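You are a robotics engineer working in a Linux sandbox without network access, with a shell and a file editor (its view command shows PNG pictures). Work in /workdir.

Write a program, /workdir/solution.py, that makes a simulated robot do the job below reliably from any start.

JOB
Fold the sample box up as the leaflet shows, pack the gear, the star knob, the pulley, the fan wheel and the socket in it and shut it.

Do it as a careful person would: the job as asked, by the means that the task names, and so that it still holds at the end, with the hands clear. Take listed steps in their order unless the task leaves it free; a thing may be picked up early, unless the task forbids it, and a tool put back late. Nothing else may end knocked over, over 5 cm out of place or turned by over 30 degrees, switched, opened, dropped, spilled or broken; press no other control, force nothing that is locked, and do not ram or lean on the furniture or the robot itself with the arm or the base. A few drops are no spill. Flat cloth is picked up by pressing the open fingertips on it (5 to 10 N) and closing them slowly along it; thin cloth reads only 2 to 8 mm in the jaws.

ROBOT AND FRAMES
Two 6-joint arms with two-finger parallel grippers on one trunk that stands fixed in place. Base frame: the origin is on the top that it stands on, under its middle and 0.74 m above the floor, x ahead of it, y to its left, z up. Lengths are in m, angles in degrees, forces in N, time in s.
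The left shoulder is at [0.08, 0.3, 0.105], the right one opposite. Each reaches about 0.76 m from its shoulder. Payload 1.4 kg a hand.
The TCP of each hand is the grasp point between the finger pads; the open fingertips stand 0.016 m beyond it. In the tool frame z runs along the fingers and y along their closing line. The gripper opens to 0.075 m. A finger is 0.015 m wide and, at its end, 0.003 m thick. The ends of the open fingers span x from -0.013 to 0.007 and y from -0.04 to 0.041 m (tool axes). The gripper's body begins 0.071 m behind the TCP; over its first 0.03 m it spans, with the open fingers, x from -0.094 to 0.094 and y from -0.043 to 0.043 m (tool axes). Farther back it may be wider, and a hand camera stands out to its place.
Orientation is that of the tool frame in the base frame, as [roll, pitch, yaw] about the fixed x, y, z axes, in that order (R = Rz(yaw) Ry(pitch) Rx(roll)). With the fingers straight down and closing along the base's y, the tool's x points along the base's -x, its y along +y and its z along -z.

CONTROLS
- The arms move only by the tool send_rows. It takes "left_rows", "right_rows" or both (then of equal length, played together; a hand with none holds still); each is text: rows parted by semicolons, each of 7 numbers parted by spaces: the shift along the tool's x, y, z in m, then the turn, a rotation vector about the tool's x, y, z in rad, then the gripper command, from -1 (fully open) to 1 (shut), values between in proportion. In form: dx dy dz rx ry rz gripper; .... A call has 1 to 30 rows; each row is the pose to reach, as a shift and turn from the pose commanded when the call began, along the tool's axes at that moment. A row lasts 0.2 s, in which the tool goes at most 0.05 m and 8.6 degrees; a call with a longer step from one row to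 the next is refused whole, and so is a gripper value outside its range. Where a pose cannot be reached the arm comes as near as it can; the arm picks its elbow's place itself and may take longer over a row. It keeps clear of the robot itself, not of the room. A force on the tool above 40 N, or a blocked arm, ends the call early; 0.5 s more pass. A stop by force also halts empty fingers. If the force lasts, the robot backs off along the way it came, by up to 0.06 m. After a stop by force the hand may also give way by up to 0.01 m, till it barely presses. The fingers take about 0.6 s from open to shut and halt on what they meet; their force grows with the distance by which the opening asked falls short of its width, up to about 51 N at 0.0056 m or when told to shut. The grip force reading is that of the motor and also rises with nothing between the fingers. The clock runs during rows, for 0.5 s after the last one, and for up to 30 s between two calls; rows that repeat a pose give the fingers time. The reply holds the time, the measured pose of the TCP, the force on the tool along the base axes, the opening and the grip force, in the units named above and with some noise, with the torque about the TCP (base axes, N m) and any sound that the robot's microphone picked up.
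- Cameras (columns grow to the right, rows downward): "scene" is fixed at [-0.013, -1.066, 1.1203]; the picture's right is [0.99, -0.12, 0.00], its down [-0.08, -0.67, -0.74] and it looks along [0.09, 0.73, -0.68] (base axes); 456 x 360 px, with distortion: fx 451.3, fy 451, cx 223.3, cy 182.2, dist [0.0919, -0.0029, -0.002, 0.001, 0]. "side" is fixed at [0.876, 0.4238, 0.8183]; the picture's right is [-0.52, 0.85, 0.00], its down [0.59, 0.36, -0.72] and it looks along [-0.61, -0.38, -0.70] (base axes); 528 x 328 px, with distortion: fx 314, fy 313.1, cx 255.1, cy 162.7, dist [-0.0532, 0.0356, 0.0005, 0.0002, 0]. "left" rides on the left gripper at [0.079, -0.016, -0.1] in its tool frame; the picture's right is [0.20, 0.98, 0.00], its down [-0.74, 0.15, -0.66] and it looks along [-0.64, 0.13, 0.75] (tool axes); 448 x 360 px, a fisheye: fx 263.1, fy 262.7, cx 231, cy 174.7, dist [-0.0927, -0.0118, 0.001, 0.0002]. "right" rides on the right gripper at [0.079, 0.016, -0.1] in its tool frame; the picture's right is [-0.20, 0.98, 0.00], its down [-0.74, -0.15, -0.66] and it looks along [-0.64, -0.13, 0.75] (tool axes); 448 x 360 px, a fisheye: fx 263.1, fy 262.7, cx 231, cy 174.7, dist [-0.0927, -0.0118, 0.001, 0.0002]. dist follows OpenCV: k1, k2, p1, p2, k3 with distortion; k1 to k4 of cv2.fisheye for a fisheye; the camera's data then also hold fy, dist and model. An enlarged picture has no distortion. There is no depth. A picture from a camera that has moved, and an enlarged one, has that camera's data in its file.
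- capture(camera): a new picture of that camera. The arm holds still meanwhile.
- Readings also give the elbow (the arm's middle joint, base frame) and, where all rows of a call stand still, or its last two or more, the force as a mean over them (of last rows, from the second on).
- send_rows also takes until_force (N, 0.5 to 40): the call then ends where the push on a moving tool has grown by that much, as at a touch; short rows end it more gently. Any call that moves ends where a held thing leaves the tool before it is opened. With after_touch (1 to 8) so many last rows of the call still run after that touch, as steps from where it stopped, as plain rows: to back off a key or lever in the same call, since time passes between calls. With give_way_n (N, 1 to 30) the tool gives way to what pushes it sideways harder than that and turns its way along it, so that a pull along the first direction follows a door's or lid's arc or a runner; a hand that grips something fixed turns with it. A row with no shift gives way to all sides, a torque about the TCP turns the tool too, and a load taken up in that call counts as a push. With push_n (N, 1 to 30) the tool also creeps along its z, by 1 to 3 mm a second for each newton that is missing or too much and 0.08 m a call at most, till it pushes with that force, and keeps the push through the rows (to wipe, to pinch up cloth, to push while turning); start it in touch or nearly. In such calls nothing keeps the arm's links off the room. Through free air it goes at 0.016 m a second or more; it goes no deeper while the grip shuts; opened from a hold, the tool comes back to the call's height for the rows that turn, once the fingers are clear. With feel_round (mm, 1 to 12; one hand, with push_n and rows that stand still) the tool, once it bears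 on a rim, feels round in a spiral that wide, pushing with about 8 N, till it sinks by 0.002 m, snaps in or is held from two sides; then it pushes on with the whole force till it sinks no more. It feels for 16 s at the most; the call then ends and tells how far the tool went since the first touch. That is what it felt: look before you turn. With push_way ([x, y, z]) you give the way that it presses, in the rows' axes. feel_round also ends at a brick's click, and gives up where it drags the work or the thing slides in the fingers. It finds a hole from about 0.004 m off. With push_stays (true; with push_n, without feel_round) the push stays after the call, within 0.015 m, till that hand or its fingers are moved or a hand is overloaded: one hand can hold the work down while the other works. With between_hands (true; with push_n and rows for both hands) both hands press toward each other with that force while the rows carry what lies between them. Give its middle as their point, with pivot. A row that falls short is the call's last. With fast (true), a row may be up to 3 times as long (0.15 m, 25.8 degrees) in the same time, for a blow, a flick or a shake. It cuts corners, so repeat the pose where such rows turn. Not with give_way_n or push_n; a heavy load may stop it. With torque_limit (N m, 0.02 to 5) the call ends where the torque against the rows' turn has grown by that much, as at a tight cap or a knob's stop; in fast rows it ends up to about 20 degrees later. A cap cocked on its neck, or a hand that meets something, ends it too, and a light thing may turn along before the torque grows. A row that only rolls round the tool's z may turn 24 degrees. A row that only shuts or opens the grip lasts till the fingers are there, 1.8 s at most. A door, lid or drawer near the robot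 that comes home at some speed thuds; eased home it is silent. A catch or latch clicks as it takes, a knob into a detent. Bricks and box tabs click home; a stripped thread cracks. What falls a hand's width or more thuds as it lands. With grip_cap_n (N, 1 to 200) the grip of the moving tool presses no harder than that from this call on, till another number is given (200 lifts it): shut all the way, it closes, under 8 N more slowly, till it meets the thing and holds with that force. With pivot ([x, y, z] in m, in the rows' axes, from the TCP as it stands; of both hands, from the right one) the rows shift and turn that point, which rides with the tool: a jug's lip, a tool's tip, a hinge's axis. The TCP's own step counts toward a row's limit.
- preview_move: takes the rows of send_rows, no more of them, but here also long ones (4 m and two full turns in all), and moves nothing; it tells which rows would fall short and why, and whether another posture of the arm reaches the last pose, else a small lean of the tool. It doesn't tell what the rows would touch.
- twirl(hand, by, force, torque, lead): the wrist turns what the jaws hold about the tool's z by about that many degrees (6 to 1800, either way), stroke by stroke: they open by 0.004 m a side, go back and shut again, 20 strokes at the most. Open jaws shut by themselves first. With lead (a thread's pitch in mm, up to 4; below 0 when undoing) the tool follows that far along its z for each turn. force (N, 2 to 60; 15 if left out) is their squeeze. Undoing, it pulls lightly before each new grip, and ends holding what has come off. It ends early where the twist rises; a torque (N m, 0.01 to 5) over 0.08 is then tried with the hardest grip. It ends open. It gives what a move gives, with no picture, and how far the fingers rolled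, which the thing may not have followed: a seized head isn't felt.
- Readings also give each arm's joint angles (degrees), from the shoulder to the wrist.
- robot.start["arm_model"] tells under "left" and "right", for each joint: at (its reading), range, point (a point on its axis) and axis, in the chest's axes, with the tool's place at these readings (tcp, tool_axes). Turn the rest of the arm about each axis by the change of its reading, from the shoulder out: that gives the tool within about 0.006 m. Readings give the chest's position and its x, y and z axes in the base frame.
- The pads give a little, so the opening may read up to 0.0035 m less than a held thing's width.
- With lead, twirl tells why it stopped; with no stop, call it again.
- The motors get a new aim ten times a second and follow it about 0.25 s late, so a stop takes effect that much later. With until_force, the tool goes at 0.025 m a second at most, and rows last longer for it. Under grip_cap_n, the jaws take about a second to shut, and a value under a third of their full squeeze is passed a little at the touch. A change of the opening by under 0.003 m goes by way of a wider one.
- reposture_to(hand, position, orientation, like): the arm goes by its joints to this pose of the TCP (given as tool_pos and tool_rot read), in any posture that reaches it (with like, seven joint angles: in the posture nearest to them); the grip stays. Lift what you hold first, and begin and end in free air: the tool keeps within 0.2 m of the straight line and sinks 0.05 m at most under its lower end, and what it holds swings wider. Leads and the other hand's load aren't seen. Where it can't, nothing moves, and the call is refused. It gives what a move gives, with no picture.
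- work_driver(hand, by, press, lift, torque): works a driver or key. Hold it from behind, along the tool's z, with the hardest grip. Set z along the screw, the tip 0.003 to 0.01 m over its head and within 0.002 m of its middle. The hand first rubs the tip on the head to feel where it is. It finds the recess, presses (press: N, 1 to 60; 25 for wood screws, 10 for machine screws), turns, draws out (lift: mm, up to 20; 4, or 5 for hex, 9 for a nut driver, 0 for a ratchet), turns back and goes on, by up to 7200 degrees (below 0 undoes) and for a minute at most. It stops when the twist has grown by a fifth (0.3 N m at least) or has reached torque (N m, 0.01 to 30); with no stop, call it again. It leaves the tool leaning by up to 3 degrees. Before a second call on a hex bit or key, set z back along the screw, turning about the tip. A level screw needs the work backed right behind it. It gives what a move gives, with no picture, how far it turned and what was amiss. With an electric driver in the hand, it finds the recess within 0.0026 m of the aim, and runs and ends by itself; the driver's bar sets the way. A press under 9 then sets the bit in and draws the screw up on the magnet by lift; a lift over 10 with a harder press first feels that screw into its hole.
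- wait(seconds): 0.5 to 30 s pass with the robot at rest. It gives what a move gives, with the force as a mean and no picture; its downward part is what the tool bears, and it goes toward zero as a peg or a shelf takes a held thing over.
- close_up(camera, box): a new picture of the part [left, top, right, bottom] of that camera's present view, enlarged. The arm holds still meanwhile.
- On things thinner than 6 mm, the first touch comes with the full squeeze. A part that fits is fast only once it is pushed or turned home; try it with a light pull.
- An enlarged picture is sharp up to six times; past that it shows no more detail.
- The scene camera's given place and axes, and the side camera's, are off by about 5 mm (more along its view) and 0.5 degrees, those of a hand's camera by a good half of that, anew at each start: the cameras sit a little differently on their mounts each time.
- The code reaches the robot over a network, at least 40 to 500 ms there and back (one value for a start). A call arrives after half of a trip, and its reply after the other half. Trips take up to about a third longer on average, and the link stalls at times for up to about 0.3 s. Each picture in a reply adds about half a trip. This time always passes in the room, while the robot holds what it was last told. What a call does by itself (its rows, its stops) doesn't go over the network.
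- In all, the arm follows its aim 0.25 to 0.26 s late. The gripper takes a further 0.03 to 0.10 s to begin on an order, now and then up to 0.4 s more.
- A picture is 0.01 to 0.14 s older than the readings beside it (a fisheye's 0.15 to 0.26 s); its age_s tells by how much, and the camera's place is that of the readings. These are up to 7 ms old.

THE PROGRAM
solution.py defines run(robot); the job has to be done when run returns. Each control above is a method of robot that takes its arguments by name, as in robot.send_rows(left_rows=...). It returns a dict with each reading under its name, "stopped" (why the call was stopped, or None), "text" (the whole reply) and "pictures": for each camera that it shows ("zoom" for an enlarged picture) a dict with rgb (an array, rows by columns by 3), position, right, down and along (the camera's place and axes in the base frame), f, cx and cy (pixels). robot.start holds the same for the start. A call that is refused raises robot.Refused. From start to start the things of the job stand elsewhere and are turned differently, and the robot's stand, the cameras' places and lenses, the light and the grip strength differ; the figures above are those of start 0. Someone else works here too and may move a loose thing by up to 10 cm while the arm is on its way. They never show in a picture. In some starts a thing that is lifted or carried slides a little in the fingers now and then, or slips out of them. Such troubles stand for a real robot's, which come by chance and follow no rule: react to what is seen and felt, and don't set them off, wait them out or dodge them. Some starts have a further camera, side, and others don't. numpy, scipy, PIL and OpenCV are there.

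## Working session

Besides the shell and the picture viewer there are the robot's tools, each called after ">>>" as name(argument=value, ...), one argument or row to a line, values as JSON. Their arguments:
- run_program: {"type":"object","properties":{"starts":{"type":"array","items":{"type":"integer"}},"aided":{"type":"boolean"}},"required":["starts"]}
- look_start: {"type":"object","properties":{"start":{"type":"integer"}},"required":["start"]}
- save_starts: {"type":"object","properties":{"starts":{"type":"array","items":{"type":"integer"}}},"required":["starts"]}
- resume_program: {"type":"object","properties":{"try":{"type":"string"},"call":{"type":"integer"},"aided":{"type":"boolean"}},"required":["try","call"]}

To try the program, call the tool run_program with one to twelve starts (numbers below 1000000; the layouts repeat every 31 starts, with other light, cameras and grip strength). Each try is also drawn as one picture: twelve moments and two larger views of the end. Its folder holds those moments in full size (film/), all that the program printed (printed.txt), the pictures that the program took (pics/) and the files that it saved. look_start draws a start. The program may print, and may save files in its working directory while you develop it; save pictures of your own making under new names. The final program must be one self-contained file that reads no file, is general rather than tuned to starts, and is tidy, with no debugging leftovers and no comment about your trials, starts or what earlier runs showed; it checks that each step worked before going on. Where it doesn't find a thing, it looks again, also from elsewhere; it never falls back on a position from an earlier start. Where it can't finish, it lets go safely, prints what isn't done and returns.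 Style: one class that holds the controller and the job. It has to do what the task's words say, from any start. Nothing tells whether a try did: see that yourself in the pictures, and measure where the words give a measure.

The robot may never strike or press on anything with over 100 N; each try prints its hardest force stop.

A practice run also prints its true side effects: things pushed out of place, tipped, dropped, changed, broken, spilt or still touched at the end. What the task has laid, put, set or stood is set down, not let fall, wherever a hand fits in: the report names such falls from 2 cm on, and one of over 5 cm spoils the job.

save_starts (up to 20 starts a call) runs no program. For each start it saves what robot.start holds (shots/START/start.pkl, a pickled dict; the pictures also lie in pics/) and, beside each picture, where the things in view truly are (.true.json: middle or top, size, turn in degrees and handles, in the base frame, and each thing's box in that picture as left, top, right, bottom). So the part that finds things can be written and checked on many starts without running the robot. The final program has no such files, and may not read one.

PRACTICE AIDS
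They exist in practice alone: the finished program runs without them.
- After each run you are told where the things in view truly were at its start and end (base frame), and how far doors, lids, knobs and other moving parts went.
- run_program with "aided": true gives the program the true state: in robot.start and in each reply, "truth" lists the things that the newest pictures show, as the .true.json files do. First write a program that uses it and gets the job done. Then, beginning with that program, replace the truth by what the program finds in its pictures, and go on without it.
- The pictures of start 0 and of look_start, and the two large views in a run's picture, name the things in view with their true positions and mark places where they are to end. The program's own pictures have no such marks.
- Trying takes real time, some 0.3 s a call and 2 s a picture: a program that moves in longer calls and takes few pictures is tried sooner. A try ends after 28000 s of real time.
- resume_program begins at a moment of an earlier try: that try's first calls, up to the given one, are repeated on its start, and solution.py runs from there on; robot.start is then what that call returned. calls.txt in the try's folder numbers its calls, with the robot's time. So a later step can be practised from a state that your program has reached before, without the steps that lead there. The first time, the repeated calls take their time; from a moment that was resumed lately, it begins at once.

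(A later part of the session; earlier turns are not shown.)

```bash
cd /workdir; cat src/c_ctl.py
```

```text
# ---------------------------------------------------------------- the controller and the job

Way = namedtuple('Way', 'pose width force', defaults=(0.0, np.zeros(3)))
Option = namedtuple('Option', 'cost hand ways choice')
Rated = namedtuple('Rated', 'merit option bulk')
Plan = namedtuple('Plan', 'merit work hold result mishaps', defaults=((),))
Task = namedtuple('Task', 'what step done')

HOVER = 70.0
CARRY_GRIP = 22
WORK_MIDDLE = np.array([300.0, -10, 0])
DETOURS = np.random.default_rng(0).normal(0, 0.35, (240, 6))


def moved(way, d):
    return way._replace(pose=shifted(way.pose, d))


def astride(rear_tip, lean, width, force, side, slant, along):
    """A way with the jaws closing in the box's long section, given by the fingertip nearer to the lid."""
    fingers, slant = leaning(90, lean), slant * np.interp(abs(lean), [0, 40], [0.5, 1])
    middle = rear_tip - leaning(90, lean + 90) * width / 2 - fingers * 6 * abs(sin(slant)) + X * along
    return Way(tool(middle, fingers * cos(slant) + X * sin(slant), side * X), width, force)


class Trouble(Exception):
    """A step could not be done."""


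class BoxPacker:
    def __init__(self, robot):
        self.robot = robot
        self.reading = robot.start
        self.arms = dict(NOMINAL)
        self.first_postures = {hand: self.joints(hand) for hand in HANDS}
        self.commanded = {hand: self.read_pose(hand) for hand in HANDS}
        self.aim = {hand: Way(self.read_pose(hand), self.width(hand)) for hand in HANDS}
        self.holder = None
        self.box = np.eye(4)
        self.folds = dict(FLAT)
        self.outward, self.edge = X, np.inf
        self.board = None
        self.parts = {}
        self.load = None
        self.clicks = 0
        self.locked = set()
        self.whim = 0.0
        self.dice = np.random.default_rng(0)
        self.lenses = robot.start['pictures']
        self.greys = {camera: grey_of(picture['rgb']) for camera, picture in self.lenses.items()}
        self.fixed = [camera for camera in self.lenses if camera not in HANDS]
        self.mounts = {camera: camera_pose(picture) for camera, picture in self.lenses.items()}
        self.mounts.update({hand: inv(self.read_pose(hand)) @ self.mounts[hand] for hand in HANDS})

    # ------------------------------------------------------------ readings

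    def read_pose(self, hand):
        roll, pitch, yaw = np.radians(self.reading[f'{hand}_tool_rot'])
        R = spin(2, yaw) @ spin(1, pitch) @ spin(0, roll)
        return pose(R, np.multiply(self.reading[f'{hand}_tool_pos'], 1000)) @ inv(TIP_TO_TCP)

    def joints(self, hand):
        return inverse(NOMINAL[hand], self.read_pose(hand))

    def bulk(self, hand):
        return bulk(self.arms[hand], self.joints(hand))

    def tip(self, hand):
        """Where the fingertips truly are, in the box frame."""
        return inv(self.box) @ forward(self.arms[hand], self.joints(hand))

    def width(self, hand):
        return self.reading[f'{hand}_width'] * 1000

    def call(self, control, **arguments):
        reply = getattr(self.robot, control)(**arguments)
        if 'left_tool_pos' in reply:
            self.reading = reply
        self.clicks += str(reply.get('heard')).count('click')
        return reply

    # ------------------------------------------------------------ moving

    def send(self, hand, rows, **options):
        """Plays rows of (joint angles, width). A stop leaves both hands commanded to where they stand."""
        while rows:
            start = inverse(NOMINAL[hand], self.commanded[hand])
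            length, angle = apart(self.commanded[hand] @ TIP_TO_TCP, forward(NOMINAL[hand], rows[0][0]) @ TIP_TO_TCP)
            if length > 48 or angle > 8.3:
                rows = [(q, rows[0][1]) for q in np.linspace(start, rows[0][0], int(max(length / 20, angle / 4)) + 2)[1:-1]] + rows
            origin, text = inv(self.commanded[hand] @ TIP_TO_TCP), []
            for q, width in rows[:30]:
                goal = forward(NOMINAL[hand], q)
                step = origin @ goal @ TIP_TO_TCP
                numbers = [*step[:3, 3] / 1000, *to_rotvec(step[:3, :3]), np.clip(1 - 2 * width / OPEN, -1, 1)]
                text.append(' '.join(f'{n:.6f}' for n in numbers))
            reply = self.call('send_rows', **{f'{hand}_rows': ';'.join(text)}, **options)
            stop, short = reply['stopped'] or '', any(key.startswith(f'{hand} hand out of reach') for key in reply)
            self.commanded[hand] = self.read_pose(hand) if stop or short else goal
            if stop:
                self.commanded[OTHER[hand]] = self.read_pose(OTHER[hand])
                if self.aim[OTHER[hand]].force.any():
                    self.follow(OTHER[hand], [self.aimed(OTHER[hand])])
            if 'left the tool' in stop and not self.load and not short:
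                rows = rows[int((re.findall(r'row (\d+)', stop) or [30])[0]) - 1:]
            elif stop or short:
                self.aim[hand] = Way(forward(self.arms[hand], self.joints(hand)), width)
                if 'until_force' in options:
                    return
                raise Trouble(f'the {hand} arm was stopped: {stop or "out of reach"}')
            else:
                rows = rows[30:]

    def follow(self, hand, ways, speed=20, turn=6.5, dwell=1, **options):
        """Takes the fingertips straight from way to way (box frame), aiming past by what the joints give."""
        rows, last = [], self.aim[hand]
        for way in ways:
            way = Way(self.box @ way.pose, way.width, self.box[:3, :3] @ way.force)
            length, angle = apart(last.pose @ TIP_TO_TCP, way.pose @ TIP_TO_TCP)
            count = int(max(length / speed, angle / turn, np.linalg.norm(way.force - last.force) / 3)) + 1
            for t in np.arange(1, count + 1) / count:
                q = inverse(self.arms[hand], blend(last.pose, way.pose, t))
                q = q + give(self.arms[hand], q, last.force + t * (way.force - last.force))
                if joint_room(q) < -0.02:
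                    raise Trouble(f'the {hand} arm cannot reach')
                rows.append((q, last.width + t * (way.width - last.width)))
            last = way
        self.aim[hand] = last
        self.send(hand, rows + rows[-1:] * dwell, **options)

    def aimed(self, hand):
        """The way that a hand was last sent to, in the box frame."""
        aim = self.aim[hand]
        return Way(inv(self.box) @ aim.pose, aim.width, aim.force @ self.box[:3, :3])

    def trim(self, hand, most=4.0):
        """Pushes harder or less hard, by a few newtons at most, till the fingertips are where they were sent."""
        way = self.aimed(hand)
        push, q = unit(way.force), self.joints(hand)
        gives = (inv(self.box) @ forward(self.arms[hand], q + give(self.arms[hand], q, self.box[:3, :3] @ push)) - self.tip(hand))[:3, 3] @ push
        extra = 0.0
        for _ in range(3):
            lag = (way.pose - self.tip(hand))[:3, 3] @ push
            if abs(lag) < 1.2 or abs(extra) >= most:
                break
            extra = np.clip(extra + lag / gives, -most, most)
            self.follow(hand, [way._replace(force=way.force + extra * push)])
        return 1 + extra / np.linalg.norm(way.force)

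    def grip(self, hand, width, force=200, dwell=3):
        self.aim[hand] = self.aim[hand]._replace(width=width)
        self.follow(hand, [self.aimed(hand)], dwell=dwell, grip_cap_n=force)

    def obstacles(self, without=(), folds=None, move=np.eye(4)):
        """Points on the card that stands off the table, on the parts and on the robot's post, in the base frame."""
        poses = panel_poses({**self.folds, **(folds or {})})
        points = np.vstack([apply(self.box @ move @ poses[name], DOTS[name]) for name in PANELS if name not in without])
        tops = [part.place + 18 * heading(a) + PART_HEIGHT * Z for name, part in self.parts.items()
                if name not in without and name != self.load for a in range(0, 360, 45)]
        return np.vstack([points[points[:, 2] > 6], *tops, POST])

    def comfort(self, hand, q, width, points):
        """For each posture in q (n, 6): 1 if it has room all round, below 0 if it is impossible."""
        balls = ball_centres(self.arms[hand], q)
        low = balls[..., 2] - RADII
        hands, width = forward(self.arms[hand], q), np.broadcast_to(width, len(q))
        post = np.c_[np.hypot(balls[..., 0], balls[..., 1]) - RADII - np.where(low < 120, 55, 30),
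                     np.hypot(hands[:, 0, 3], hands[:, 1, 3]) - width / 2 - 65]
        table = np.maximum(low, balls @ self.outward - RADII - self.edge)[:, BALLS[:, 0] > 0]
        score = np.min([(joint_room(q) - 0.03) / 0.15, post.min(1) / 25, table.min(1) / 15,
                        (own_gap(balls) - 28) / 25], 0)
        open_ones = np.flatnonzero(score > 0)
        for some in np.array_split(open_ones, len(open_ones) // 100 + 1) if len(open_ones) else ():
            fingers = hand_gap(hands[some], width[some], points) - CARD / 2
            arm = (cdist(balls[some].reshape(-1, 3), points).min(1).reshape(len(some), -1) - RADII).min(1)
            score[some] = np.min([score[some], fingers / 8, arm / 15], 0)
        return np.minimum(score, 1)

    def leg(self, hand, start, goal, width):
        """Joint angles along a free way between two postures, straight or over one more posture, or None."""
        points, others = self.obstacles(), self.bulk(OTHER[hand])
        detours = sorted(product((0, -20, 20), (0, -12, -25, -40), (0, -15, -30, 15), (0, -25), (0,), (0,)), key=np.linalg.norm)
        vias = [(start + goal) / 2 + np.radians(detour) for detour in detours]
        vias += [start + t * (goal - start) + detour for t, detour in zip(np.arange(len(DETOURS)) % 9 / 8, DETOURS)]
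        best, best_score = None, 0
        for via in vias:
            q = np.vstack([np.linspace(start, via, 9), np.linspace(via, goal, 9)[1:]])
            score = self.comfort(hand, q, width, points)
            tips = forward(self.arms[hand], q)[:, :3, 3]
            if self.load:
                score = np.minimum(score, (cdist(tips + 12 * Z, points).min(1) - 24) / 12)
            score = np.min([score, (bulk_gap(bulk(self.arms[hand], q), others) - 6) / 25, (tips[:, 2] - 12 - width / 5) / 30], 0)
            ends = np.clip(np.interp(range(17), [0, 4, 12, 16], [score[0], 1, 1, score[-1]]), 0.01, 1)
            score = ((score + 0.01 - np.minimum(score[[0, -1]].min(), 0)) / ends).min()
            if score > best_score:
                best, best_score = (start, via, goal), score
            if score > 0.7:
                break
        return best

    def route(self, hand, goal, width):
        """Like leg, from where the arm is and if need be by way of its parking place."""
        start, hub = inverse(self.arms[hand], np.array([self.aim[hand].pose, shifted(self.parking(hand), 50 * Z)]))
        width = max(width, self.width(hand))
        if direct := self.leg(hand, start, goal, width):
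            return direct
        first, second = self.leg(hand, start, hub, width), self.leg(hand, hub, goal, width)
        return first and second and first + second[1:]

    def travel(self, hand, goal, width):
        """Swings the arm by its joints to a fingertip pose (base frame), clear of everything known."""
        distance, angle = apart(self.commanded[hand], self.read_pose(hand))
        if distance > 9 or angle > 2.5:
            self.note(f'RESYNC {distance} {angle}')
            self.commanded[hand] = self.read_pose(hand)
            self.aim[hand] = self.aim[hand]._replace(pose=self.box @ self.tip(hand))
        stops = self.route(hand, inverse(self.arms[hand], goal), width)
        if stops is None:
            raise Trouble(f'no free way for the {hand} arm')
        rows = []
        for a, b in zip(stops, stops[1:]):
            path = forward(self.arms[hand], np.linspace(a, b, 13)) @ TIP_TO_TCP
            steps = np.array([apart(A, B) for A, B in zip(path, path[1:])])
            rows += [(q, width) for q in np.linspace(a, b, int(12 * (steps / (44, 7.8)).max()) + 2)[1:]]
        self.aim[hand] = Way(goal, width)
        self.send(hand, rows + rows[-1:], grip_cap_n=CARRY_GRIP if self.load else 200)

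    def parking(self, hand):
        return tool((330, 370 * SIGN[hand], 140), leaning(15 * SIGN[hand], 20), -X)

    def park(self, hand):
        if hand == self.holder:
            self.let_go()
        if apart(self.aim[hand].pose, self.parking(hand))[0] > 5:
            self.travel(hand, self.parking(hand), 0)

    # ------------------------------------------------------------ choosing hands and postures

    def rate(self, options, scenes):
        """The possible options, best first. scenes gives the obstacles for each way; the last one serves for the rest."""
        rated = []
        for hand in HANDS:
            own = [option for option in options if option.hand == hand]
            if not own:
                continue
            q = inverse(self.arms[hand], self.box @ np.array([[way.pose for way in option.ways] for option in own]))
            score = np.where(joint_room(q).min(1) > 0, 1.0, -1.0)
            for k in range(q.shape[1]):
                left = np.flatnonzero(score > 0)
                widths = [own[i].ways[k].width for i in left]
                score[left] = np.minimum(score[left], self.comfort(hand, q[left, k], widths, scenes[min(k, len(scenes) - 1)]))
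            merit = score - [option.cost for option in own] + self.whim * self.dice.uniform(-1, 1, len(own))
            rated += [Rated(merit[i], own[i], bulk(self.arms[hand], q[i])) for i in np.flatnonzero(score > 0)]
        return sorted(rated, key=lambda r: -r.merit)

    def paired(self, work, partners, result):
        """The plan with the best pair of a rated way to work and a rated posture of the other arm."""
        best, best_merit = None, -np.inf
        for worker in work[:60]:
            free = [p for p in partners if p.option.hand != worker.option.hand][:150]
            if not free or worker.merit + free[0].merit <= best_merit:
                continue
            gaps = bulk_gap(np.array([p.bulk for p in free]), worker.bulk).min(1)
            for partner, gap in zip(free, gaps):
                merit = worker.merit + partner.merit - max(0, 35 - gap) / 20
                if gap > 10 and merit > best_merit:
                    best, best_merit = Plan(min(worker.merit, partner.merit + 0.2), worker.option, partner.option, result), merit
        if best is None:
            raise Trouble('no posture was found for the arms')
        return best

    def clear_away(self, hand, option):
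        """Parks a hand if it is near where the other one is going to be."""
        arm = self.arms[option.hand]
        postures = inverse(arm, self.box @ np.array([way.pose for way in option.ways]))
        if bulk_gap(bulk(arm, postures), self.bulk(hand)).min() < 45:
            self.park(hand)

    def approach(self, hand, way):
        """Travels to a way (box frame); the other arm makes room unless it holds the box."""
        goal = self.box @ way.pose
        if self.holder != OTHER[hand] and self.route(hand, inverse(self.arms[hand], goal), way.width) is None:
            self.park(OTHER[hand])
        self.travel(hand, goal, way.width)

    def alone(self, options, scenes, result):
        """The plan with the best of the options for one hand."""
        rated = self.rate(options, scenes)
        if not rated:
            raise Trouble('no posture was found for the arm')
        return Plan(rated[0].merit, rated[0].option, None, result)

    def with_holder(self, options, scenes, result, spots, stages, leans=(15, 30), towards=(180, 135, 225, 90, 270)):
        """Like alone, but the other hand presses on one of the spots, clear of the folds in stages."""
        holds = []
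        for (rank, spot), hand in product(enumerate(spots), HANDS):
            home = bearing(apply(inv(self.box), FOOT[hand])[:2] - spot)
            slants = [(0, 0)] + list(product(towards, leans))
            for (toward, lean), roll in product(slants, (0, 50, -50, 95, -95)):
                down = tool((*spot, CARD), leaning(home + toward, lean), heading(home + roll))
                ways = [Way(shifted(down, HOVER * Z)), Way(down, 0, -18 * Z)]
                holds.append(Option(rank / 30 + lean / 150 + abs(roll) / 2000, hand, ways, (toward, lean, roll)))
        if self.holder and np.hypot(*(self.tip(self.holder)[:2, 3] - spots).T).min() < 25:
            holds.append(Option(-0.3, self.holder, [self.aimed(self.holder)] * 2, 'stay'))
        points = np.vstack([self.obstacles(folds=folds) for folds in [{}] + stages])
        return self.paired(self.rate(options, scenes), self.rate(holds, [self.obstacles(), points]), result)

    def take_up(self, plan):
        """Sets the holding hand down and brings the working hand to its first way, checking that the box has stayed."""
        work, hold, planned = plan.work, plan.hold, self.box

        def arrive(option):
            self.approach(option.hand, option.ways[0])
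            self.look()
            if np.abs(apply(inv(planned) @ self.box, PANELS['floor'].outline) - PANELS['floor'].outline).max() > 14:
                raise Trouble('the box has been moved')

        if hold is None:
            self.let_go()
            self.clear_away(OTHER[work.hand], work)
        elif hold.choice != 'stay':
            self.let_go()
            self.clear_away(work.hand, hold)
            arrive(hold)
            down = hold.ways[1]
            self.holder = hold.hand
            self.follow(hold.hand, [Way(shifted(down.pose, height * Z)) for height in (6, 5, 0)] + [down])
        arrive(work)

    def let_go(self):
        """Lifts the hand that holds the box down."""
        if self.holder:
            hand, self.holder = self.holder, None
            down = self.aimed(hand).pose
            self.follow(hand, [Way(down), Way(shifted(down, HOVER * Z))], dwell=0)

    def lift_out(self, hand):
        """Takes a hand out of the work, from wherever it is."""
        if hand == self.holder:
            self.let_go()
        here, width = self.tip(hand), min(OPEN, self.width(hand) + 10) * (self.width(hand) > 1)
        if here[2, 3] > 60 and hand_gap((self.box @ here)[None], width, self.obstacles())[0] > 10:
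            return
        for back in (35, 15, 0):
            out = here @ pose(p=-back * Z)
            up = shifted(out, max(10, HOVER - out[2, 3]) * Z)
            if joint_room(inverse(self.arms[hand], self.box @ np.array([out, up]))).min() > 0:
                self.aim[hand] = self.aim[hand]._replace(width=width)
                self.follow(hand, [Way(T, width) for T in (here, here, out, up)], speed=12)
                return

    def with_both(self, action):
        """Does something with each hand, the holding one last. One that is hindered tries again after the other."""
        waiting = sorted(HANDS, key=lambda hand: hand == self.holder)
        for _ in range(4):
            if waiting:
                hand = waiting.pop(0)
                try:
                    action(hand)
                except Trouble:
                    waiting.append(hand)

    def back_off(self):
        self.with_both(self.lift_out)
        self.load = None
```

```bash
cd /workdir; cat src/e_fold.py
```

```text
    # ------------------------------------------------------------ folding
    # A step first yields its plan, without moving. Resumed with the hands in place, it does the work.

    def prise(self, name):
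        """Lifts a flat panel's edge: one finger presses the card down, the other one nips the edge and rolls up."""
        p = PANELS[name]
        across = cross(p.out, Z)

        def jaws(roll, width, side, along, press=0, shut=False):
            anchor = p.hinge + across * along + p.out * (reach_of(name) - 70) + Z * CARD / 2
            middle = anchor + (p.out * cos(roll) + Z * sin(roll)) * width / 2
            return Way(tool(middle, p.out * sin(roll) - Z * cos(roll), side * across), 0 if shut else width, -press * Z)

        def raised(way, height):
            return way._replace(pose=shifted(way.pose, height * Z))

        options = [Option((28 - top) / 20 + abs(along) / 200, hand,
                          [raised(jaws(0, OPEN, side, along), HOVER), jaws(-3, OPEN, side, along), jaws(top, OPEN, side, along)],
                          (side, along, top))
                   for hand, side, along, top in product(HANDS, (1, -1), (0, 25, -25), (28, 22))]
        plan = self.alone(options, [self.obstacles(family(name))], {name: 23.0})
        yield plan._replace(mishaps=[{name: angle} for angle in range(0, 34, 3)])
        hand, (side, along, top) = plan.work.hand, plan.work.choice
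        self.follow(hand, [raised(jaws(-3.5, OPEN, side, along), 8)])
        for roll, press, shrink in [(13, 20, 3)] + [(top, 28, 9)] * 3:
            self.follow(hand, [raised(jaws(-3.5, OPEN, side, along), 3)], dwell=0)
            self.follow(hand, [raised(jaws(-3.5, OPEN, side, along), 1), raised(jaws(-3.5, OPEN, side, along, 20), 1)], speed=5, dwell=0)
            self.aim[hand] = self.aim[hand]._replace(width=0)
            self.follow(hand, [raised(jaws(-3.3, 70, side, along, 20, True), 0.6)], dwell=4, grip_cap_n=11 if roll == top else 13)
            width = self.width(hand)
            self.follow(hand, [jaws(roll / 2, width - shrink / 3, side, along, press, True),
                               jaws(roll, width - shrink, side, along, press, True)], turn=4, dwell=0)
            self.note(f'nip {width:.1f} {self.width(hand):.1f} {self.reading[hand + "_grasp_force"]}')
            held, slack = self.reading[f'{hand}_grasp_force'] > 3, min(self.width(hand) + 7, OPEN)
            self.aim[hand] = self.aim[hand]._replace(width=slack)
            self.follow(hand, [jaws(roll, slack, side, along, press), raised(jaws(roll, slack, side, along), 3)]
                        + [raised(jaws(roll, OPEN, side, along), 4)] * 2, dwell=0)
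            if roll == top and held:
                break
        self.follow(hand, [raised(jaws(top / 2, OPEN, side, along), 30), plan.work.ways[0]], grip_cap_n=200)

    def push_over(self, name, top, seconds):
        """Folds a lifted panel past upright with one fingertip, so that it stays up when let go."""
        p = PANELS[name]
        across, far, start = cross(p.out, Z), reach_of(name), self.folds[name]
        overlap = np.clip(far * sin(start) - 4, 4, 10)

        def finger(angle, side, lean, slant, along, gap=0, load=1):
            def ray(a):
                return p.out * cos(a) + Z * sin(a)
            contact = max(angle, 99 - lean)
            spot = p.hinge + far * ray(angle) + CARD / 2 * ray(angle - 90) - overlap * ray(contact) + (2 + gap) * ray(contact - 90)
            force = crease_moment(name, max(angle, 90)) / (far - overlap) * ray(max(angle, 90) + 90)
            fingers = -ray(90 - lean) * cos(slant) + across * sin(slant)
            return Way(tool(spot + across * along, fingers, side * across), 0, load * force)

        def above(way):
            return Way(shifted(way.pose, (HOVER - way.pose[2, 3]) * Z))

        options = []
        for grasp in product((1, -1), (12, 24, 2), (0, 18, -18), (0, 22, -22)):
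            first = finger(start, *grasp, 10)
            cost = abs(grasp[1] - 12) / 100 + abs(grasp[2]) / 120 + abs(grasp[3]) / 300
            options += [Option(cost, hand, [above(first), first, finger(80, *grasp), finger(top, *grasp)], grasp) for hand in HANDS]
        middle = np.array([0, 195 if p.parent == 'lid' else 0, 0])
        spots = [(middle - p.out * back + across * along)[:2] for back, along in ((40, 0), (40, 30), (40, -30), (20, 35), (20, -35))]
        rest = sprung_back(top)
        result = {**dict.fromkeys(family(name), -6.0), name: rest}
        plan = self.with_holder(options, [self.obstacles(family(name))], result, spots, [{name: 90}, {name: top}])
        yield plan
        hand, grasp = plan.work.hand, plan.work.choice
        self.follow(hand, [finger(start, *grasp, 10, 0)], dwell=0)
        self.follow(hand, [finger(start, *grasp, 0, 0)] + [finger(a, *grasp) for a in np.linspace(start, 95, 9)])
        load = self.trim(hand)
        if top > 95:
            self.follow(hand, [finger(a, *grasp, 0, load) for a in np.linspace(95, top, 9)[1:]])
            self.trim(hand)
        self.note('over', hand)
        self.call('wait', seconds=seconds)
        self.follow(hand, [finger(a, *grasp, 3, 0) for a in np.linspace(top, rest - 20, 6)] + [above(finger(rest - 20, *grasp, 8))])

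    def stand_up(self, name, top, seconds):
        return self.prise(name) if self.folds[name] < LIFTED else self.push_over(name, top, seconds)

    def fold_ear(self, name, top, seconds=3):
        """Swings an ear inward, past square, with the edge of the shut fingers."""
        p = PANELS[name]
        swing = np.sign(p.hinge[0] * p.hinge[1])
        start, free, poses = self.folds[name] - 6, sprung_back(top) - 12, {}

        def finger(angle, turn, share, lead, slant, gap=0, load=1):
            if angle not in poses:
                side = self.folds[p.parent] - 7 * sin(min(angle, 90))
                poses[angle] = panel_poses({**self.folds, p.parent: side, name: angle})[name]
            inward = poses[angle][:3, 2]
            lean = np.interp(angle, [45, 115], [lead, 0])
            T = tool((0, 0, 0), -np.sign(p.hinge[0]) * X * sin(lean) + Y * sin(slant) - Z, heading(turn + swing * share * angle))
            thickness = (apply(T, FINGER_CORNERS) @ inward).max()
            spot = apply(poses[angle], p.hinge * (0.89, 1, 1) + 38 * p.out - (CARD / 2 + thickness + gap) * Z)
            return Way(shifted(T, spot), 0, load * inward * crease_moment(name, angle) / 38)

        def above(way):
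            return Way(shifted(way.pose, (HOVER + 8 - way.pose[2, 3]) * Z))

        options = []
        for grasp in product(range(0, 360, 30), (0, 0.5, 1), (28, 18), (0, 15, -15)):
            ways = [finger(start, *grasp, 12)] + [finger(max(a, start), *grasp) for a in (30, 60, min(top - 20, 100), top)]
            blunt = sum(max(0, -way.pose[:3, 0] @ unit(way.force)) * weight for way, weight in zip(ways, (3, 3, 2, 1, 1)))
            cost = blunt / 12 + (28 - grasp[2]) / 40 + abs(grasp[3]) / 100
            options += [Option(cost, hand, [above(ways[0])] + ways + [above(finger(free, *grasp, 5))], grasp) for hand in HANDS]
        spots = ((45, 35), (45, 55), (20, 50), (50, 20)) if 'front' in name else ((50, 105), (50, 140), (20, 150), (50, 180))
        spots = [(-np.sign(p.hinge[0]) * x, y) for x, y in spots]
        plan = self.with_holder(options, [self.obstacles([name])], {name: sprung_back(top + 6)}, spots, [{name: 100}])
        yield plan
        hand, grasp = plan.work.hand, plan.work.choice
        poses.clear()
        self.follow(hand, [finger(start, *grasp, 12, 0)] + [finger(a, *grasp) for a in np.linspace(start, top, 16)])
        self.note('over', hand)
        self.call('wait', seconds=seconds)
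        self.follow(hand, [finger(a, *grasp, 3, 0) for a in np.linspace(top, free, 6)] + [above(finger(free, *grasp, 5))])

    def slide(self, goal):
        """Takes the box by a wall that stands, lowers the tray if it is tilted and slides it to a pose on the table."""
        walls = [name for name in ('left side', 'right side', 'front wall') if self.folds[name] > 65]
        move, tilt, level = inv(self.box) @ goal, self.folds['floor'], {'floor': 0.0}

        def floor(angle):
            return panel_poses({**self.folds, 'floor': angle})['floor']

        options = []
        for name, along, side, slant, hand in product(walls, (0, 30, -30), (1, -1), (0, 15, -15, 30, -30), HANDS):
            p = PANELS[name]
            across = cross(p.out, Z)
            middle = p.hinge + across * along + 22 * Z + p.out * (33 * cos(self.folds[name]) - 3.3 * (name == 'front wall'))
            grasp = tool(middle, across * sin(slant) - Z * cos(slant), side * across)
            over = grasp @ pose(p=-55 * Z)
            ways = [Way(T, 36) for T in (floor(tilt) @ over, floor(tilt) @ grasp, grasp, move @ grasp, move @ over)]
            options.append(Option(abs(along) / 300 + abs(slant) / 100, hand, ways, (name, along, side, slant)))
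        tray = family('left side') + family('right side') + family('front wall')
        scenes = [self.obstacles(tray + ['floor'])] * 2 + [self.obstacles(tray, level), self.obstacles(tray, level, move)]
        plan = self.alone(options, scenes, {})
        yield plan
        hand, grasp, tilt = plan.work.hand, plan.work.ways[2].pose, self.folds['floor']
        self.park(OTHER[hand])
        self.follow(hand, [plan.work.ways[0], Way(floor(tilt) @ grasp, 36)])
        self.grip(hand, 0, 25)
        self.note('pinch', hand)
        if self.width(hand) < 0.7:
            raise Trouble('the wall was missed')
        lowering = [Way(floor(angle) @ grasp) for angle in np.arange(tilt, 0, -6)]
        there = inv(self.box) @ goal @ grasp
        self.follow(hand, lowering + [Way(shifted(grasp, 3 * Z)), Way(shifted(there, 3 * Z)), Way(there)], speed=14, turn=4)
        self.parts, self.box, self.folds['floor'] = self.parts_with_box_at(goal), goal, 0.0
        self.grip(hand, 36, dwell=1)
        self.follow(hand, [Way(grasp @ pose(p=-55 * Z), 36)])

    def at_front(self, route, result):
        """The plan for work on the front wall, with the floor held down. route(side, slant, along) gives the ways."""
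        options = []
        for grasp in product((1, -1), (0, 15, 30, 40, -15, -30, -40), self.overhanging(-101, (0, 20, -20, 45, -45))):
            options += [Option(abs(grasp[1]) / 150 + abs(grasp[2]) / 200, hand, route(*grasp), grasp) for hand in HANDS]
        scene = self.obstacles(family('front wall') + ['left front ear', 'right front ear'])
        return self.with_holder(options, [scene], result, [(0, 50), (35, 50), (-35, 50)], [], leans=(15, 30, 42))

    def crease_front(self, top=118):
        """Takes the overhanging inner wall between the jaws and bends it up, so that it will roll over later."""
        def bending(lean, hook, *grasp, spare=0):
            inner = np.array([0, -114, 3.5 + spare])
            width = max(9, (inner - PANELS['wall top'].hinge - 48.8 * ray(hook)) @ leaning(90, lean + 90) + 1.5 + spare)
            return astride(inner, lean, width, (spare == 0) * (2.5 * sin(hook) * Y - 4 * Z), *grasp)

        def route(*grasp):
            fork, loose = bending(50, 0, *grasp, spare=7), bending(20, 58, *grasp, spare=4)
            bend = [bending(*stage, *grasp) for stage in ((50, 0), (35, 30), (15, 60), (0, 84), (-15, 104), (90 - top, top))]
            return [moved(fork, 50 * Z - 62 * Y), moved(fork, -62 * Y), fork, *bend,
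                    bending(0, 84, *grasp, spare=2), loose, moved(loose, 70 * ray(60))]

        plan = self.at_front(route, {'wall top': 55.0, 'inner wall': 3.0})
        yield plan
        hand, ways = plan.work.hand, plan.work.ways
        self.follow(hand, ways[1:3], grip_cap_n=25)
        self.follow(hand, ways[3:-3], speed=8)
        self.note('bend', hand)
        self.follow(hand, ways[-3:])

    def raise_front(self):
        """Pushes the overhanging front wall up against the ears."""
        def lifting(wall, *grasp, gap=0):
            contact = max(wall, 45)
            inner = PANELS['front wall'].hinge + 45.2 * ray(wall) - 9 * ray(contact) + (4 + gap) * ray(contact - 90)
            return astride(inner, 45, 0, 5.5 * (gap == 0) * ray(contact + 90), *grasp)

        def route(*grasp):
            near, free = lifting(0, *grasp, gap=10), lifting(42, *grasp, gap=8)
            return ([moved(near, (0, y, z)) for y, z in ((-65, 65), (-55, 25), (-18, 0), (0, 0))]
                    + [lifting(wall, *grasp) for wall in np.linspace(0, 96, 8)] + [free, moved(free, 30 * Z - 45 * Y)])

        plan = self.at_front(route, {'front wall': 48.0})
        yield plan
        hand, ways = plan.work.hand, plan.work.ways
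        self.follow(hand, ways[1:4])
        self.follow(hand, ways[4:-2], speed=8)
        self.trim(hand, 2)
        self.note('lift', hand)
        self.follow(hand, ways[-2:], speed=12)

    def roll_front(self, width=33):
        """One finger holds the front wall upright while the other one rolls the inner wall over. Then its tabs are pressed home."""
        rolled = self.folds['wall top'] + self.folds['inner wall'] > 150

        def jaws(y, z, lean, push, press, *grasp):
            return astride(np.array([0, y, z]) + leaning(90, lean + 90) * width, lean, width, push * Y - press * Z, *grasp)

        def route(*grasp):
            stages = [(-142, 54, 45, 0, 0), (-130, 40, 45, 0, 0), (-98, 38, 45, 1.5, 0.5), (-81.5, 37.5, 45, 2.5, 1), (-83.5, 37.5, 30, 1, 2),
                      (-85, 37.5, 15, 0.5, 3), (-86.5, 37.5, 4, 0, 4), (-87, 34, 0, 0, 5), (-86.5, 30, 0, 0.5, 5), (-84, 25, 0, 1, 5)]
            return [jaws(*stage, *grasp) for stage in ([(-89, 70, 0, 0, 0), (-89, 30, 0, 0, 0)] if rolled else stages) + [(-80, 14, 0, 2, 3), (-79, 7, 0, 0, 0)]]

        plan = self.at_front(route, dict.fromkeys(TRAY, 90.0))
        unrolled = [{'front wall': wall, 'wall top': top, 'inner wall': inner}
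                    for wall, top, inner in product((35, 45, 55), (45, 55), (5, 20, 35, 50))]
        yield plan._replace(mishaps=unrolled + [{**plan.result, 'wall top': 72.0, 'inner wall': 106.0}])
        hand, ways, (side, slant, along), clicks = plan.work.hand, plan.work.ways, plan.work.choice, self.clicks
        if not rolled:
            self.follow(hand, ways[1:4], speed=8, grip_cap_n=25)
            self.trim(hand, 2)
            self.note('upright', hand)
            for way in ways[4:-2]:
                self.follow(hand, [way], speed=5, turn=4)
                self.note('roll', hand)
                if self.tip(hand)[2, 3] > way.pose[2, 3] + 7:
                    raise Trouble('the inner wall is caught on the ears')
        self.follow(hand, ways[-3:], speed=6)
        self.note('down', hand)
        pinch = shifted(ways[-1].pose, -9 * Y)
        for force in (8, 6, 12):
            self.follow(hand, [Way(pinch)], dwell=5, grip_cap_n=50)
            self.note('shut', hand)
            self.grip(hand, 0, force)
            self.note('eased', hand)
            self.follow(hand, [Way(shifted(pinch, -2 * Z), 0, -(8 + force) * Z)], dwell=3)
            self.note('dragged', hand)
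            self.follow(hand, [Way(pinch)], dwell=0)
            self.grip(hand, 30)
            if self.clicks > clicks:
                break
            self.follow(hand, [Way(shifted(pinch, 3 * Z), 30)])
        for x in (along, 35, -35):
            press = astride(np.array([0, -72, 48]), 0, 0, -22 * Z, side, slant, x)
            hover = Way(shifted(press.pose, 16 * Z))
            self.follow(hand, [hover._replace(width=self.aim[hand].width), hover, hover])
            self.follow(hand, [Way(press.pose), press], speed=4, dwell=3)
            self.note('press', hand)
            self.follow(hand, [Way(press.pose), Way(shifted(press.pose, 35 * Z))])
            if self.clicks >= clicks + 2:
                self.locked = set(TRAY)
                return
        raise Trouble('the tabs have not clicked home')

    def fold_back(self, top=92):
        """Holds the back wall down and swings the overhanging tray up against it. The tray stays tilted."""
        def tilted(angle):
            return {'floor': angle, 'back wall': angle}

        def finger(angle, lean, side, slant, along, gap=0):
            contact = max(angle, 90 - lean)
            spot = PANELS['floor'].hinge + 154.5 * ray(angle) - 16 * ray(contact) + (4 + gap) * ray(contact - 90) + along * X
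            push = 2.0 * (gap == 0) * ray(contact + 90)
            return Way(tool(spot, leaning(90, lean) * cos(slant) + X * sin(slant), side * X), 0, push)

        options = []
        for grasp in product((62, 52), (1, -1), (0, 15, 30, 42, -15, -30, -42), self.overhanging(-38, (0, 25, -25, 60, -60))):
            first = finger(0, *grasp, 10)
            ways = [Way(shifted(first.pose, 45 * Z - 45 * Y)), first] + [finger(a, *grasp) for a in (30, 60, top)]
            cost = (62 - grasp[0]) / 50 + abs(grasp[2]) / 150 + abs(grasp[3]) / 200
            options += [Option(cost, hand, ways, grasp) for hand in HANDS]
        tray = [name for name in PANELS if name not in family('back wall')]
        plan = self.with_holder(options, [self.obstacles(tray)], tilted(40.0), [(0, 110)], [tilted(70), tilted(top)],
                                leans=(20, 32, 44), towards=(180, 160, 200, 140, 220, 120, 240))
        yield plan
        hand, grasp = plan.work.hand, plan.work.choice
        self.follow(hand, [Way(shifted(plan.work.ways[1].pose, -30 * Y)), Way(plan.work.ways[1].pose)])
        for angles in ((0, 10, 20, 30), (40, 50, 60), (70, 80, top)):
            self.follow(hand, [finger(a, *grasp) for a in angles], speed=14)
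            self.note('lift', hand)
        self.call('wait', seconds=4)
        last = finger(35, *grasp, 10)
        self.follow(hand, [finger(a, *grasp, 1) for a in np.linspace(top, 42, 6)] + [last, Way(last.pose @ pose(p=-45 * Z))], speed=14)

    def shut_lid(self):
        """One hand holds the front wall down while the other one pushes the lid over; then the first one tucks the flap in."""
        back, lid, flap = (self.folds[name] for name in ('back wall', 'lid', 'lid flap'))

        def on(name, y, gap, *angles):
            T = panel_poses({**self.folds, **lid_folds(*angles)})[name]
            return apply(T, (0, y, -gap)), T[:3, 2]

        def pushing(back, lid, y, width, load, *grasp, gap=0):
            spot, inward = on('lid' if y > 120 else 'back wall', y, 2.5 + gap, back, lid, flap)
            return astride(spot + leaning(90, 30) * width, -60, width, load * inward, *grasp)

        def clasping(lid, push, *grasp):
            wall = np.array([0, 78.3, 33])
            span = wall - on('lid', 158, 0.5, 90, lid, flap)[0]
            return astride(wall, np.degrees(np.arctan2(span[2], span[1])), np.linalg.norm(span), -push * Y - 4.5 * sin(lid) * Z, *grasp)

        def tucking(slope, flap, load, *grasp, gap=0):
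            spot, inward = on('lid flap', 288.5, 0.5 + gap, 88, slope - 88, flap)
            return astride(spot + leaning(90, 130) * 30, 40, 30, load * (inward - 0.3 * Z), *grasp)

        fresh = lid < 25
        rising = [(back + t * ((80 if fresh else 90) - back), lid + 6 * t * fresh) for t in np.linspace(0, 1, 5)]
        clasps = [max(angle, min(lid, 68)) for angle in (40, 54, 68)]
        stages = [rising[0], rising[0], rising[2], rising[4], (88, lid), (90, clasps[0]), (90, 68)]

        def rear_route(*grasp):
            y, load = (240, 1) if fresh else (114, 5)
            first = pushing(back, lid, y, 0, 0, *grasp, gap=15)
            rise = [pushing(*stage, y, 0, load * k / 4, *grasp) for k, stage in enumerate(rising)]
            over = [pushing(84, lid + 6, 200, 0, 1.5, *grasp), pushing(88, lid + 8, 162, 45, 2.4, *grasp)] if fresh else rise[-1:]
            return [Way(first.pose @ pose(p=-40 * Z)), first], rise, over + [clasping(angle, 5, *grasp) for angle in clasps]

        def front_route(*grasp):
            hold = astride(np.array([0, -72.5, 49.5]), 45, 0, -16 * Z, *grasp)
            around = [Way(shifted(hold.pose, d)) for d in (4 * Z, 6 * Z - 45 * Y, 70 * Z - 45 * Y)]
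            return [Way(shifted(hold.pose, 30 * Z)), hold], around, astride(np.array([0, -52, 48]), 25, 0, -4 * Z, *grasp)

        rears, fronts = [], []
        for hand, grasp in product(HANDS, product((1, -1), (0, 15, 30, 42, -15, -30, -42), (0, 25, -25))):
            cost = abs(grasp[1]) / 150 + abs(grasp[2]) / 200
            start, rise, over = rear_route(*grasp)
            rears.append(Option(cost, hand, start + rise[2::2] + over[-4:-2] + over[-1:], grasp))
            start, around, press = front_route(*grasp)
            fronts.append(Option(cost, hand, start + [around[-1], tucking(166, 105, 0, *grasp), press], grasp))
        touched = ['lid', 'back wall', 'lid flap', 'front wall', 'wall top', 'inner wall', 'left front ear', 'right front ear']
        plan = self.paired(self.rate(rears, [self.obstacles(touched, lid_folds(*stage, flap)) for stage in stages]),
                           self.rate(fronts, [self.obstacles(touched)]), lid_folds(88.0, 92.0, 88.0))
        yield plan._replace(mishaps=AJAR + [lid_folds(*angles, flap) for angles in product(range(45, 86, 8), range(0, 76, 8))])
        rear, front = plan.work, plan.hold
        (_, hold), around, press = front_route(*front.choice)
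        start, rise, over = rear_route(*rear.choice)
        self.follow(rear.hand, start[1:] + rise, speed=14)
        self.note('rise', rear.hand)
        for way in over + [clasping(68, 0, *rear.choice)]:
            self.follow(rear.hand, [way], speed=10)
        self.note('relax', rear.hand)
        self.holder = None
        self.follow(front.hand, [Way(hold.pose)] + around, speed=14)
        self.folds.update(lid_folds(89.0, max(lid, 65.0), flap))
        self.look([lid_folds(89.0, max(lid, 65.0), flap)] + AJAR)
        for attempt in range(3):
            slope, bend = self.folds['back wall'] + self.folds['lid'], self.folds['lid flap']
            if slope > 167 and bend > 75:
                break
            if attempt == 2 or attempt and slope > 160 and bend < 72:
                raise Trouble('the flap has not gone in')
            leant = 45 * (cos(self.folds['back wall']) - cos(88)) * Y
            self.follow(front.hand, [moved(tucking(slope, bend, 0, *front.choice, gap=gap), leant) for gap in (22, 0)], speed=12)
            self.note('touch', front.hand)
            for stage in ((slope + 1, max(bend, 78), 2), ((slope + 158) / 2, 98, 3.6), (158, 110, 4.2), (161, 112, 4.2), (165, 110, 4), (169, 106, 3.5)):
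                yielded = (self.tip(rear.hand) - self.aimed(rear.hand).pose)[1, 3]
                self.follow(front.hand, [moved(tucking(*stage, *front.choice), np.clip(yielded, 0, 14) * Y)], speed=8)
                self.note(f'tuck {yielded:.1f}', front.hand)
            self.follow(front.hand, [Way(self.aimed(front.hand).pose @ pose(p=-30 * Z), 30), around[-1]])
            self.note('free', front.hand)
            self.folds.update(lid_folds(86.0, 83.0, 91.0))
            self.look([lid_folds(86.0, 83.0, 91.0)] + AJAR)
        self.follow(front.hand, [Way(shifted(press.pose, 45 * Z))])
        self.follow(front.hand, [press], speed=5, dwell=3, until_force=14)
        self.note('press', front.hand)
        self.follow(rear.hand, [Way(self.aimed(rear.hand).pose @ pose(p=-60 * Z), 48)])
        self.follow(front.hand, [Way(shifted(press.pose, 50 * Z))], speed=8)
```

```bash
cd /workdir; grep -v "station.*does" /tmp/m1.txt | sed -n 1,75p | grep -v holder; echo -----;  grep -v "station.*does" /tmp/m2.txt | sed -n 1,85p | grep -v holder
```

```text
START 23 [194 99] 73
  plan rs m0.87: l (-1, 25, 28) 
  plan rs rfe rbe m0.62: l (-1, 12, -18, 0) | r (180, 15, -95) [-40 0.0]
== MARK 24 fold the right side t=65 cpu=0
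  plan ls m0.88: l (1, -25, 28) 
  plan ls lfe lbe m0.73: r (-1, 24, 18, 0) | l (0, 0, 50) [40 0.0]
== MARK 48 fold the left side t=133 cpu=1
  plan  m1.00: r ('left side', 0, 1, 0) 
  plan rfe m0.60: l (180, 0.5, 18, -15) | r (225, 15, 95) [-50 20]
== MARK 62 fold the right front ear t=178 cpu=36
  plan lfe m1.00: r (60, 0.5, 28, 0) | l (135, 15, -95) [45 55]
== MARK 70 fold the left front ear t=210 cpu=37
  plan wt iw m0.39: r (-1, 30, 0) | l (135, 42, -95) [0.0 50]
== MARK 77 crease the inner wall t=233 cpu=37
  plan fw m0.46: r (-1, 30, 0) | l (0, 0, 50) [0.0 50]
== MARK 85 raise the front wall t=257 cpu=37
  plan ls rs lfe rfe fw wt iw m0.80: r (-1, 30, 0) | l (180, 30, -50) [0.0 50]
== MARK 106 roll the inner wall home t=304 cpu=38
  plan  m1.00: r ('left side', 0, 1, 0) 
  plan lbe m0.88: r (270, 1, 28, 0) | l (135, 30, 50) [50 180]
== MARK 121 fold the left back ear t=351 cpu=62
  plan rbe m0.23: l (90, 0, 18, -15) | r (135, 30, 95) [-50 105]
== MARK 129 fold the right back ear t=378 cpu=63
  plan f bw m0.70: r (52, -1, 15, 0) | l (180, 44, 95) [0.0 110]
== MARK 140 fold the back wall t=414 cpu=63
  plan llw m1.00: l (1, 0, 28) 
== MARK 154 lift the left lid wing t=447 cpu=63
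  plan rlw m1.00: l (-1, 0, 28) 
== MARK 167 lift the right lid wing t=474 cpu=63
  plan lf m1.00: l (-1, 0, 28) 
== MARK 180 lift the lid flap t=503 cpu=63
  plan llw m0.93: r (-1, 12, 0, -22) | l (90, 30, 0) [40 195]
== MARK 190 fold the left lid wing t=530 cpu=64
  plan rlw m0.78: l (-1, 12, 18, -22) | r (135, 15, -95) [-40 165]
== MARK 202 fold the right lid wing t=563 cpu=64
  plan lf m0.72: l (-1, 2, -18, 0) | r (180, 15, -50) [0.0 155]
== MARK 213 fold the lid flap t=590 cpu=65
  plan  m0.90: l ('left side', 30, 1, 0) 
  plan  m1.20: l (np.float64(-159.0), 12) 
== MARK 229 pack the gear t=632 cpu=65
  plan  m1.21: l (np.float64(-179.0), 12) 
== MARK 237 pack the star knob t=653 cpu=66
  plan  m1.01: l (np.float64(-139.0), 0) 
== MARK 245 pack the pulley t=672 cpu=66
  plan  m0.89: l (np.float64(141.0), 24) 
== MARK 253 pack the fan wheel t=693 cpu=66
  plan  m1.22: l (np.float64(91.0), 12) 
== MARK 261 pack the socket t=712 cpu=66
  plan bw l lf m0.90: l (-1, 15, 0) | r (-1, 0, 0) [0.0 -72]
== MARK 285 shut the lid t=765 cpu=67
DONE
end t 770 calls 277 pics 220 cpu 67
DONE after shut the lid
START 0 [187 -5.8] 45
  plan rs m1.00: l (-1, 0, 28) 
  plan rs rfe rbe m1.00: l (-1, 12, 0, 0) | r (180, 15, 95) [-40 -30]
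== MARK 23 fold the right side t=63 cpu=0
  plan  m0.90: l ('right side', -30, -1, 0) 
  plan ls m0.66: r (1, 0, 22) 
  plan ls lfe lbe m0.88: r (-1, 24, 0, 0) | l (0, 0, 0) [40 30]
-----
START 30 [267 -172] 92
  plan ls m0.88: r (1, -25, 28) 
  plan ls lfe lbe m0.93: r (1, 12, 0, -22) | l (180, 15, 95) [40 0.0]
== MARK 23 fold the left side t=60 cpu=0
  plan rs m1.00: r (-1, 0, 28) 
  plan rs rfe rbe m0.88: l (-1, 24, 0, 0) | r (0, 0, -50) [-40 0.0]
== MARK 48 fold the right side t=128 cpu=1
  plan  m0.95: r ('left side', 0, 1, 0) 
  plan rfe m0.85: l (120, 0.5, 28, -15) | r (180, 30, 50) [-45 55]
== MARK 62 fold the right front ear t=169 cpu=23
  plan lfe m0.92: r (30, 0.5, 28, 0) | l (180, 15, 50) [45 55]
== MARK 70 fold the left front ear t=196 cpu=24
crease the inner wall: no posture was found for the arms
  plan  m0.85: r ('left side', 0, 1, -15) 
  plan wt iw m0.39: l (1, -30, 0) | r (180, 30, -95) [0.0 50]
== MARK 85 crease the inner wall t=239 cpu=27
  plan fw m0.46: l (1, -30, 0) | r (0, 0, 95) [0.0 50]
== MARK 93 raise the front wall t=264 cpu=27
  plan ls rs lfe rfe fw wt iw m0.80: l (1, -30, 0) | r (180, 15, -95) [0.0 50]
== MARK 114 roll the inner wall home t=313 cpu=28
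  plan  m0.85: r ('left side', 0, 1, -15) 
  plan lbe m0.50: r (180, 0, 28, 0) | l (180, 30, -50) [50 180]
== MARK 128 fold the left back ear t=356 cpu=53
  plan rbe m0.76: l (300, 0, 28, 0) | r (225, 30, -95) [-50 140]
== MARK 136 fold the right back ear t=388 cpu=53
fold the back wall: no posture was found for the arms
  plan  m0.85: r ('right side', 0, -1, 15) 
  plan f bw m0.40: l (52, 1, -15, -60) | r (180, 44, -50) [0.0 110]
== MARK 154 fold the back wall t=441 cpu=61
  plan llw m0.88: r (1, 25, 28) 
== MARK 168 lift the left lid wing t=474 cpu=61
  plan rlw m0.70: r (-1, 0, 28) 
== MARK 181 lift the right lid wing t=501 cpu=61
  plan lf m1.00: r (1, 0, 28) 
== MARK 194 lift the lid flap t=530 cpu=61
  plan llw m0.75: r (-1, 2, -18, 0) | l (180, 15, -95) [40 165]
== MARK 205 fold the left lid wing t=562 cpu=62
  plan rlw m0.56: l (1, 24, -18, 0) | r (270, 15, -95) [-40 225]
== MARK 217 fold the right lid wing t=596 cpu=62
  plan lf m1.00: r (1, 12, 0, 0) | l (180, 15, 95) [30 155]
== MARK 228 fold the lid flap t=625 cpu=62
  plan  m0.75: r ('right side', 30, -1, 15) 
  plan  m1.21: l (np.float64(361.0), 12) 
== MARK 246 pack the gear t=673 cpu=63
  plan  m1.21: l (np.float64(341.0), 12) 
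== MARK 254 pack the star knob t=689 cpu=63
  plan  m0.99: l (np.float64(21.0), 24) 
== MARK 262 pack the pulley t=705 cpu=63
  plan  m0.99: l (np.float64(321.0), 0) 
== MARK 270 pack the fan wheel t=721 cpu=63
  plan  m0.68: r (np.float64(201.0), 12) 
== MARK 279 pack the socket t=743 cpu=64
  plan  m0.52: r ('left side', 0, 1, -15) 
  plan bw l lf m0.90: r (1, -15, 0) | l (1, 0, 0) [0.0 -72]
== MARK 309 shut the lid t=812 cpu=65
DONE
end t 818 calls 301 pics 238 cpu 65
DONE after shut the lid
START 7 [188 28] 40
  plan rs m1.00: l (-1, 0, 28) 
  plan rs rfe rbe m0.97: l (-1, 12, 0, 0) | r (135, 15, 50) [-40 -30]
== MARK 23 fold the right side t=63 cpu=1
  plan  m0.90: l ('right side', -30, -1, 0) 
  plan ls m0.66: r (1, 0, 22) 
  plan ls lfe lbe m0.88: r (-1, 24, 0, 0) | l (0, 0, 0) [40 30]
== MARK 55 fold the left side t=148 cpu=2
  plan rfe m0.60: l (180, 0.5, 18, -15) | r (225, 15, 95) [-45 35]
== MARK 63 fold the right front ear t=174 cpu=5
```

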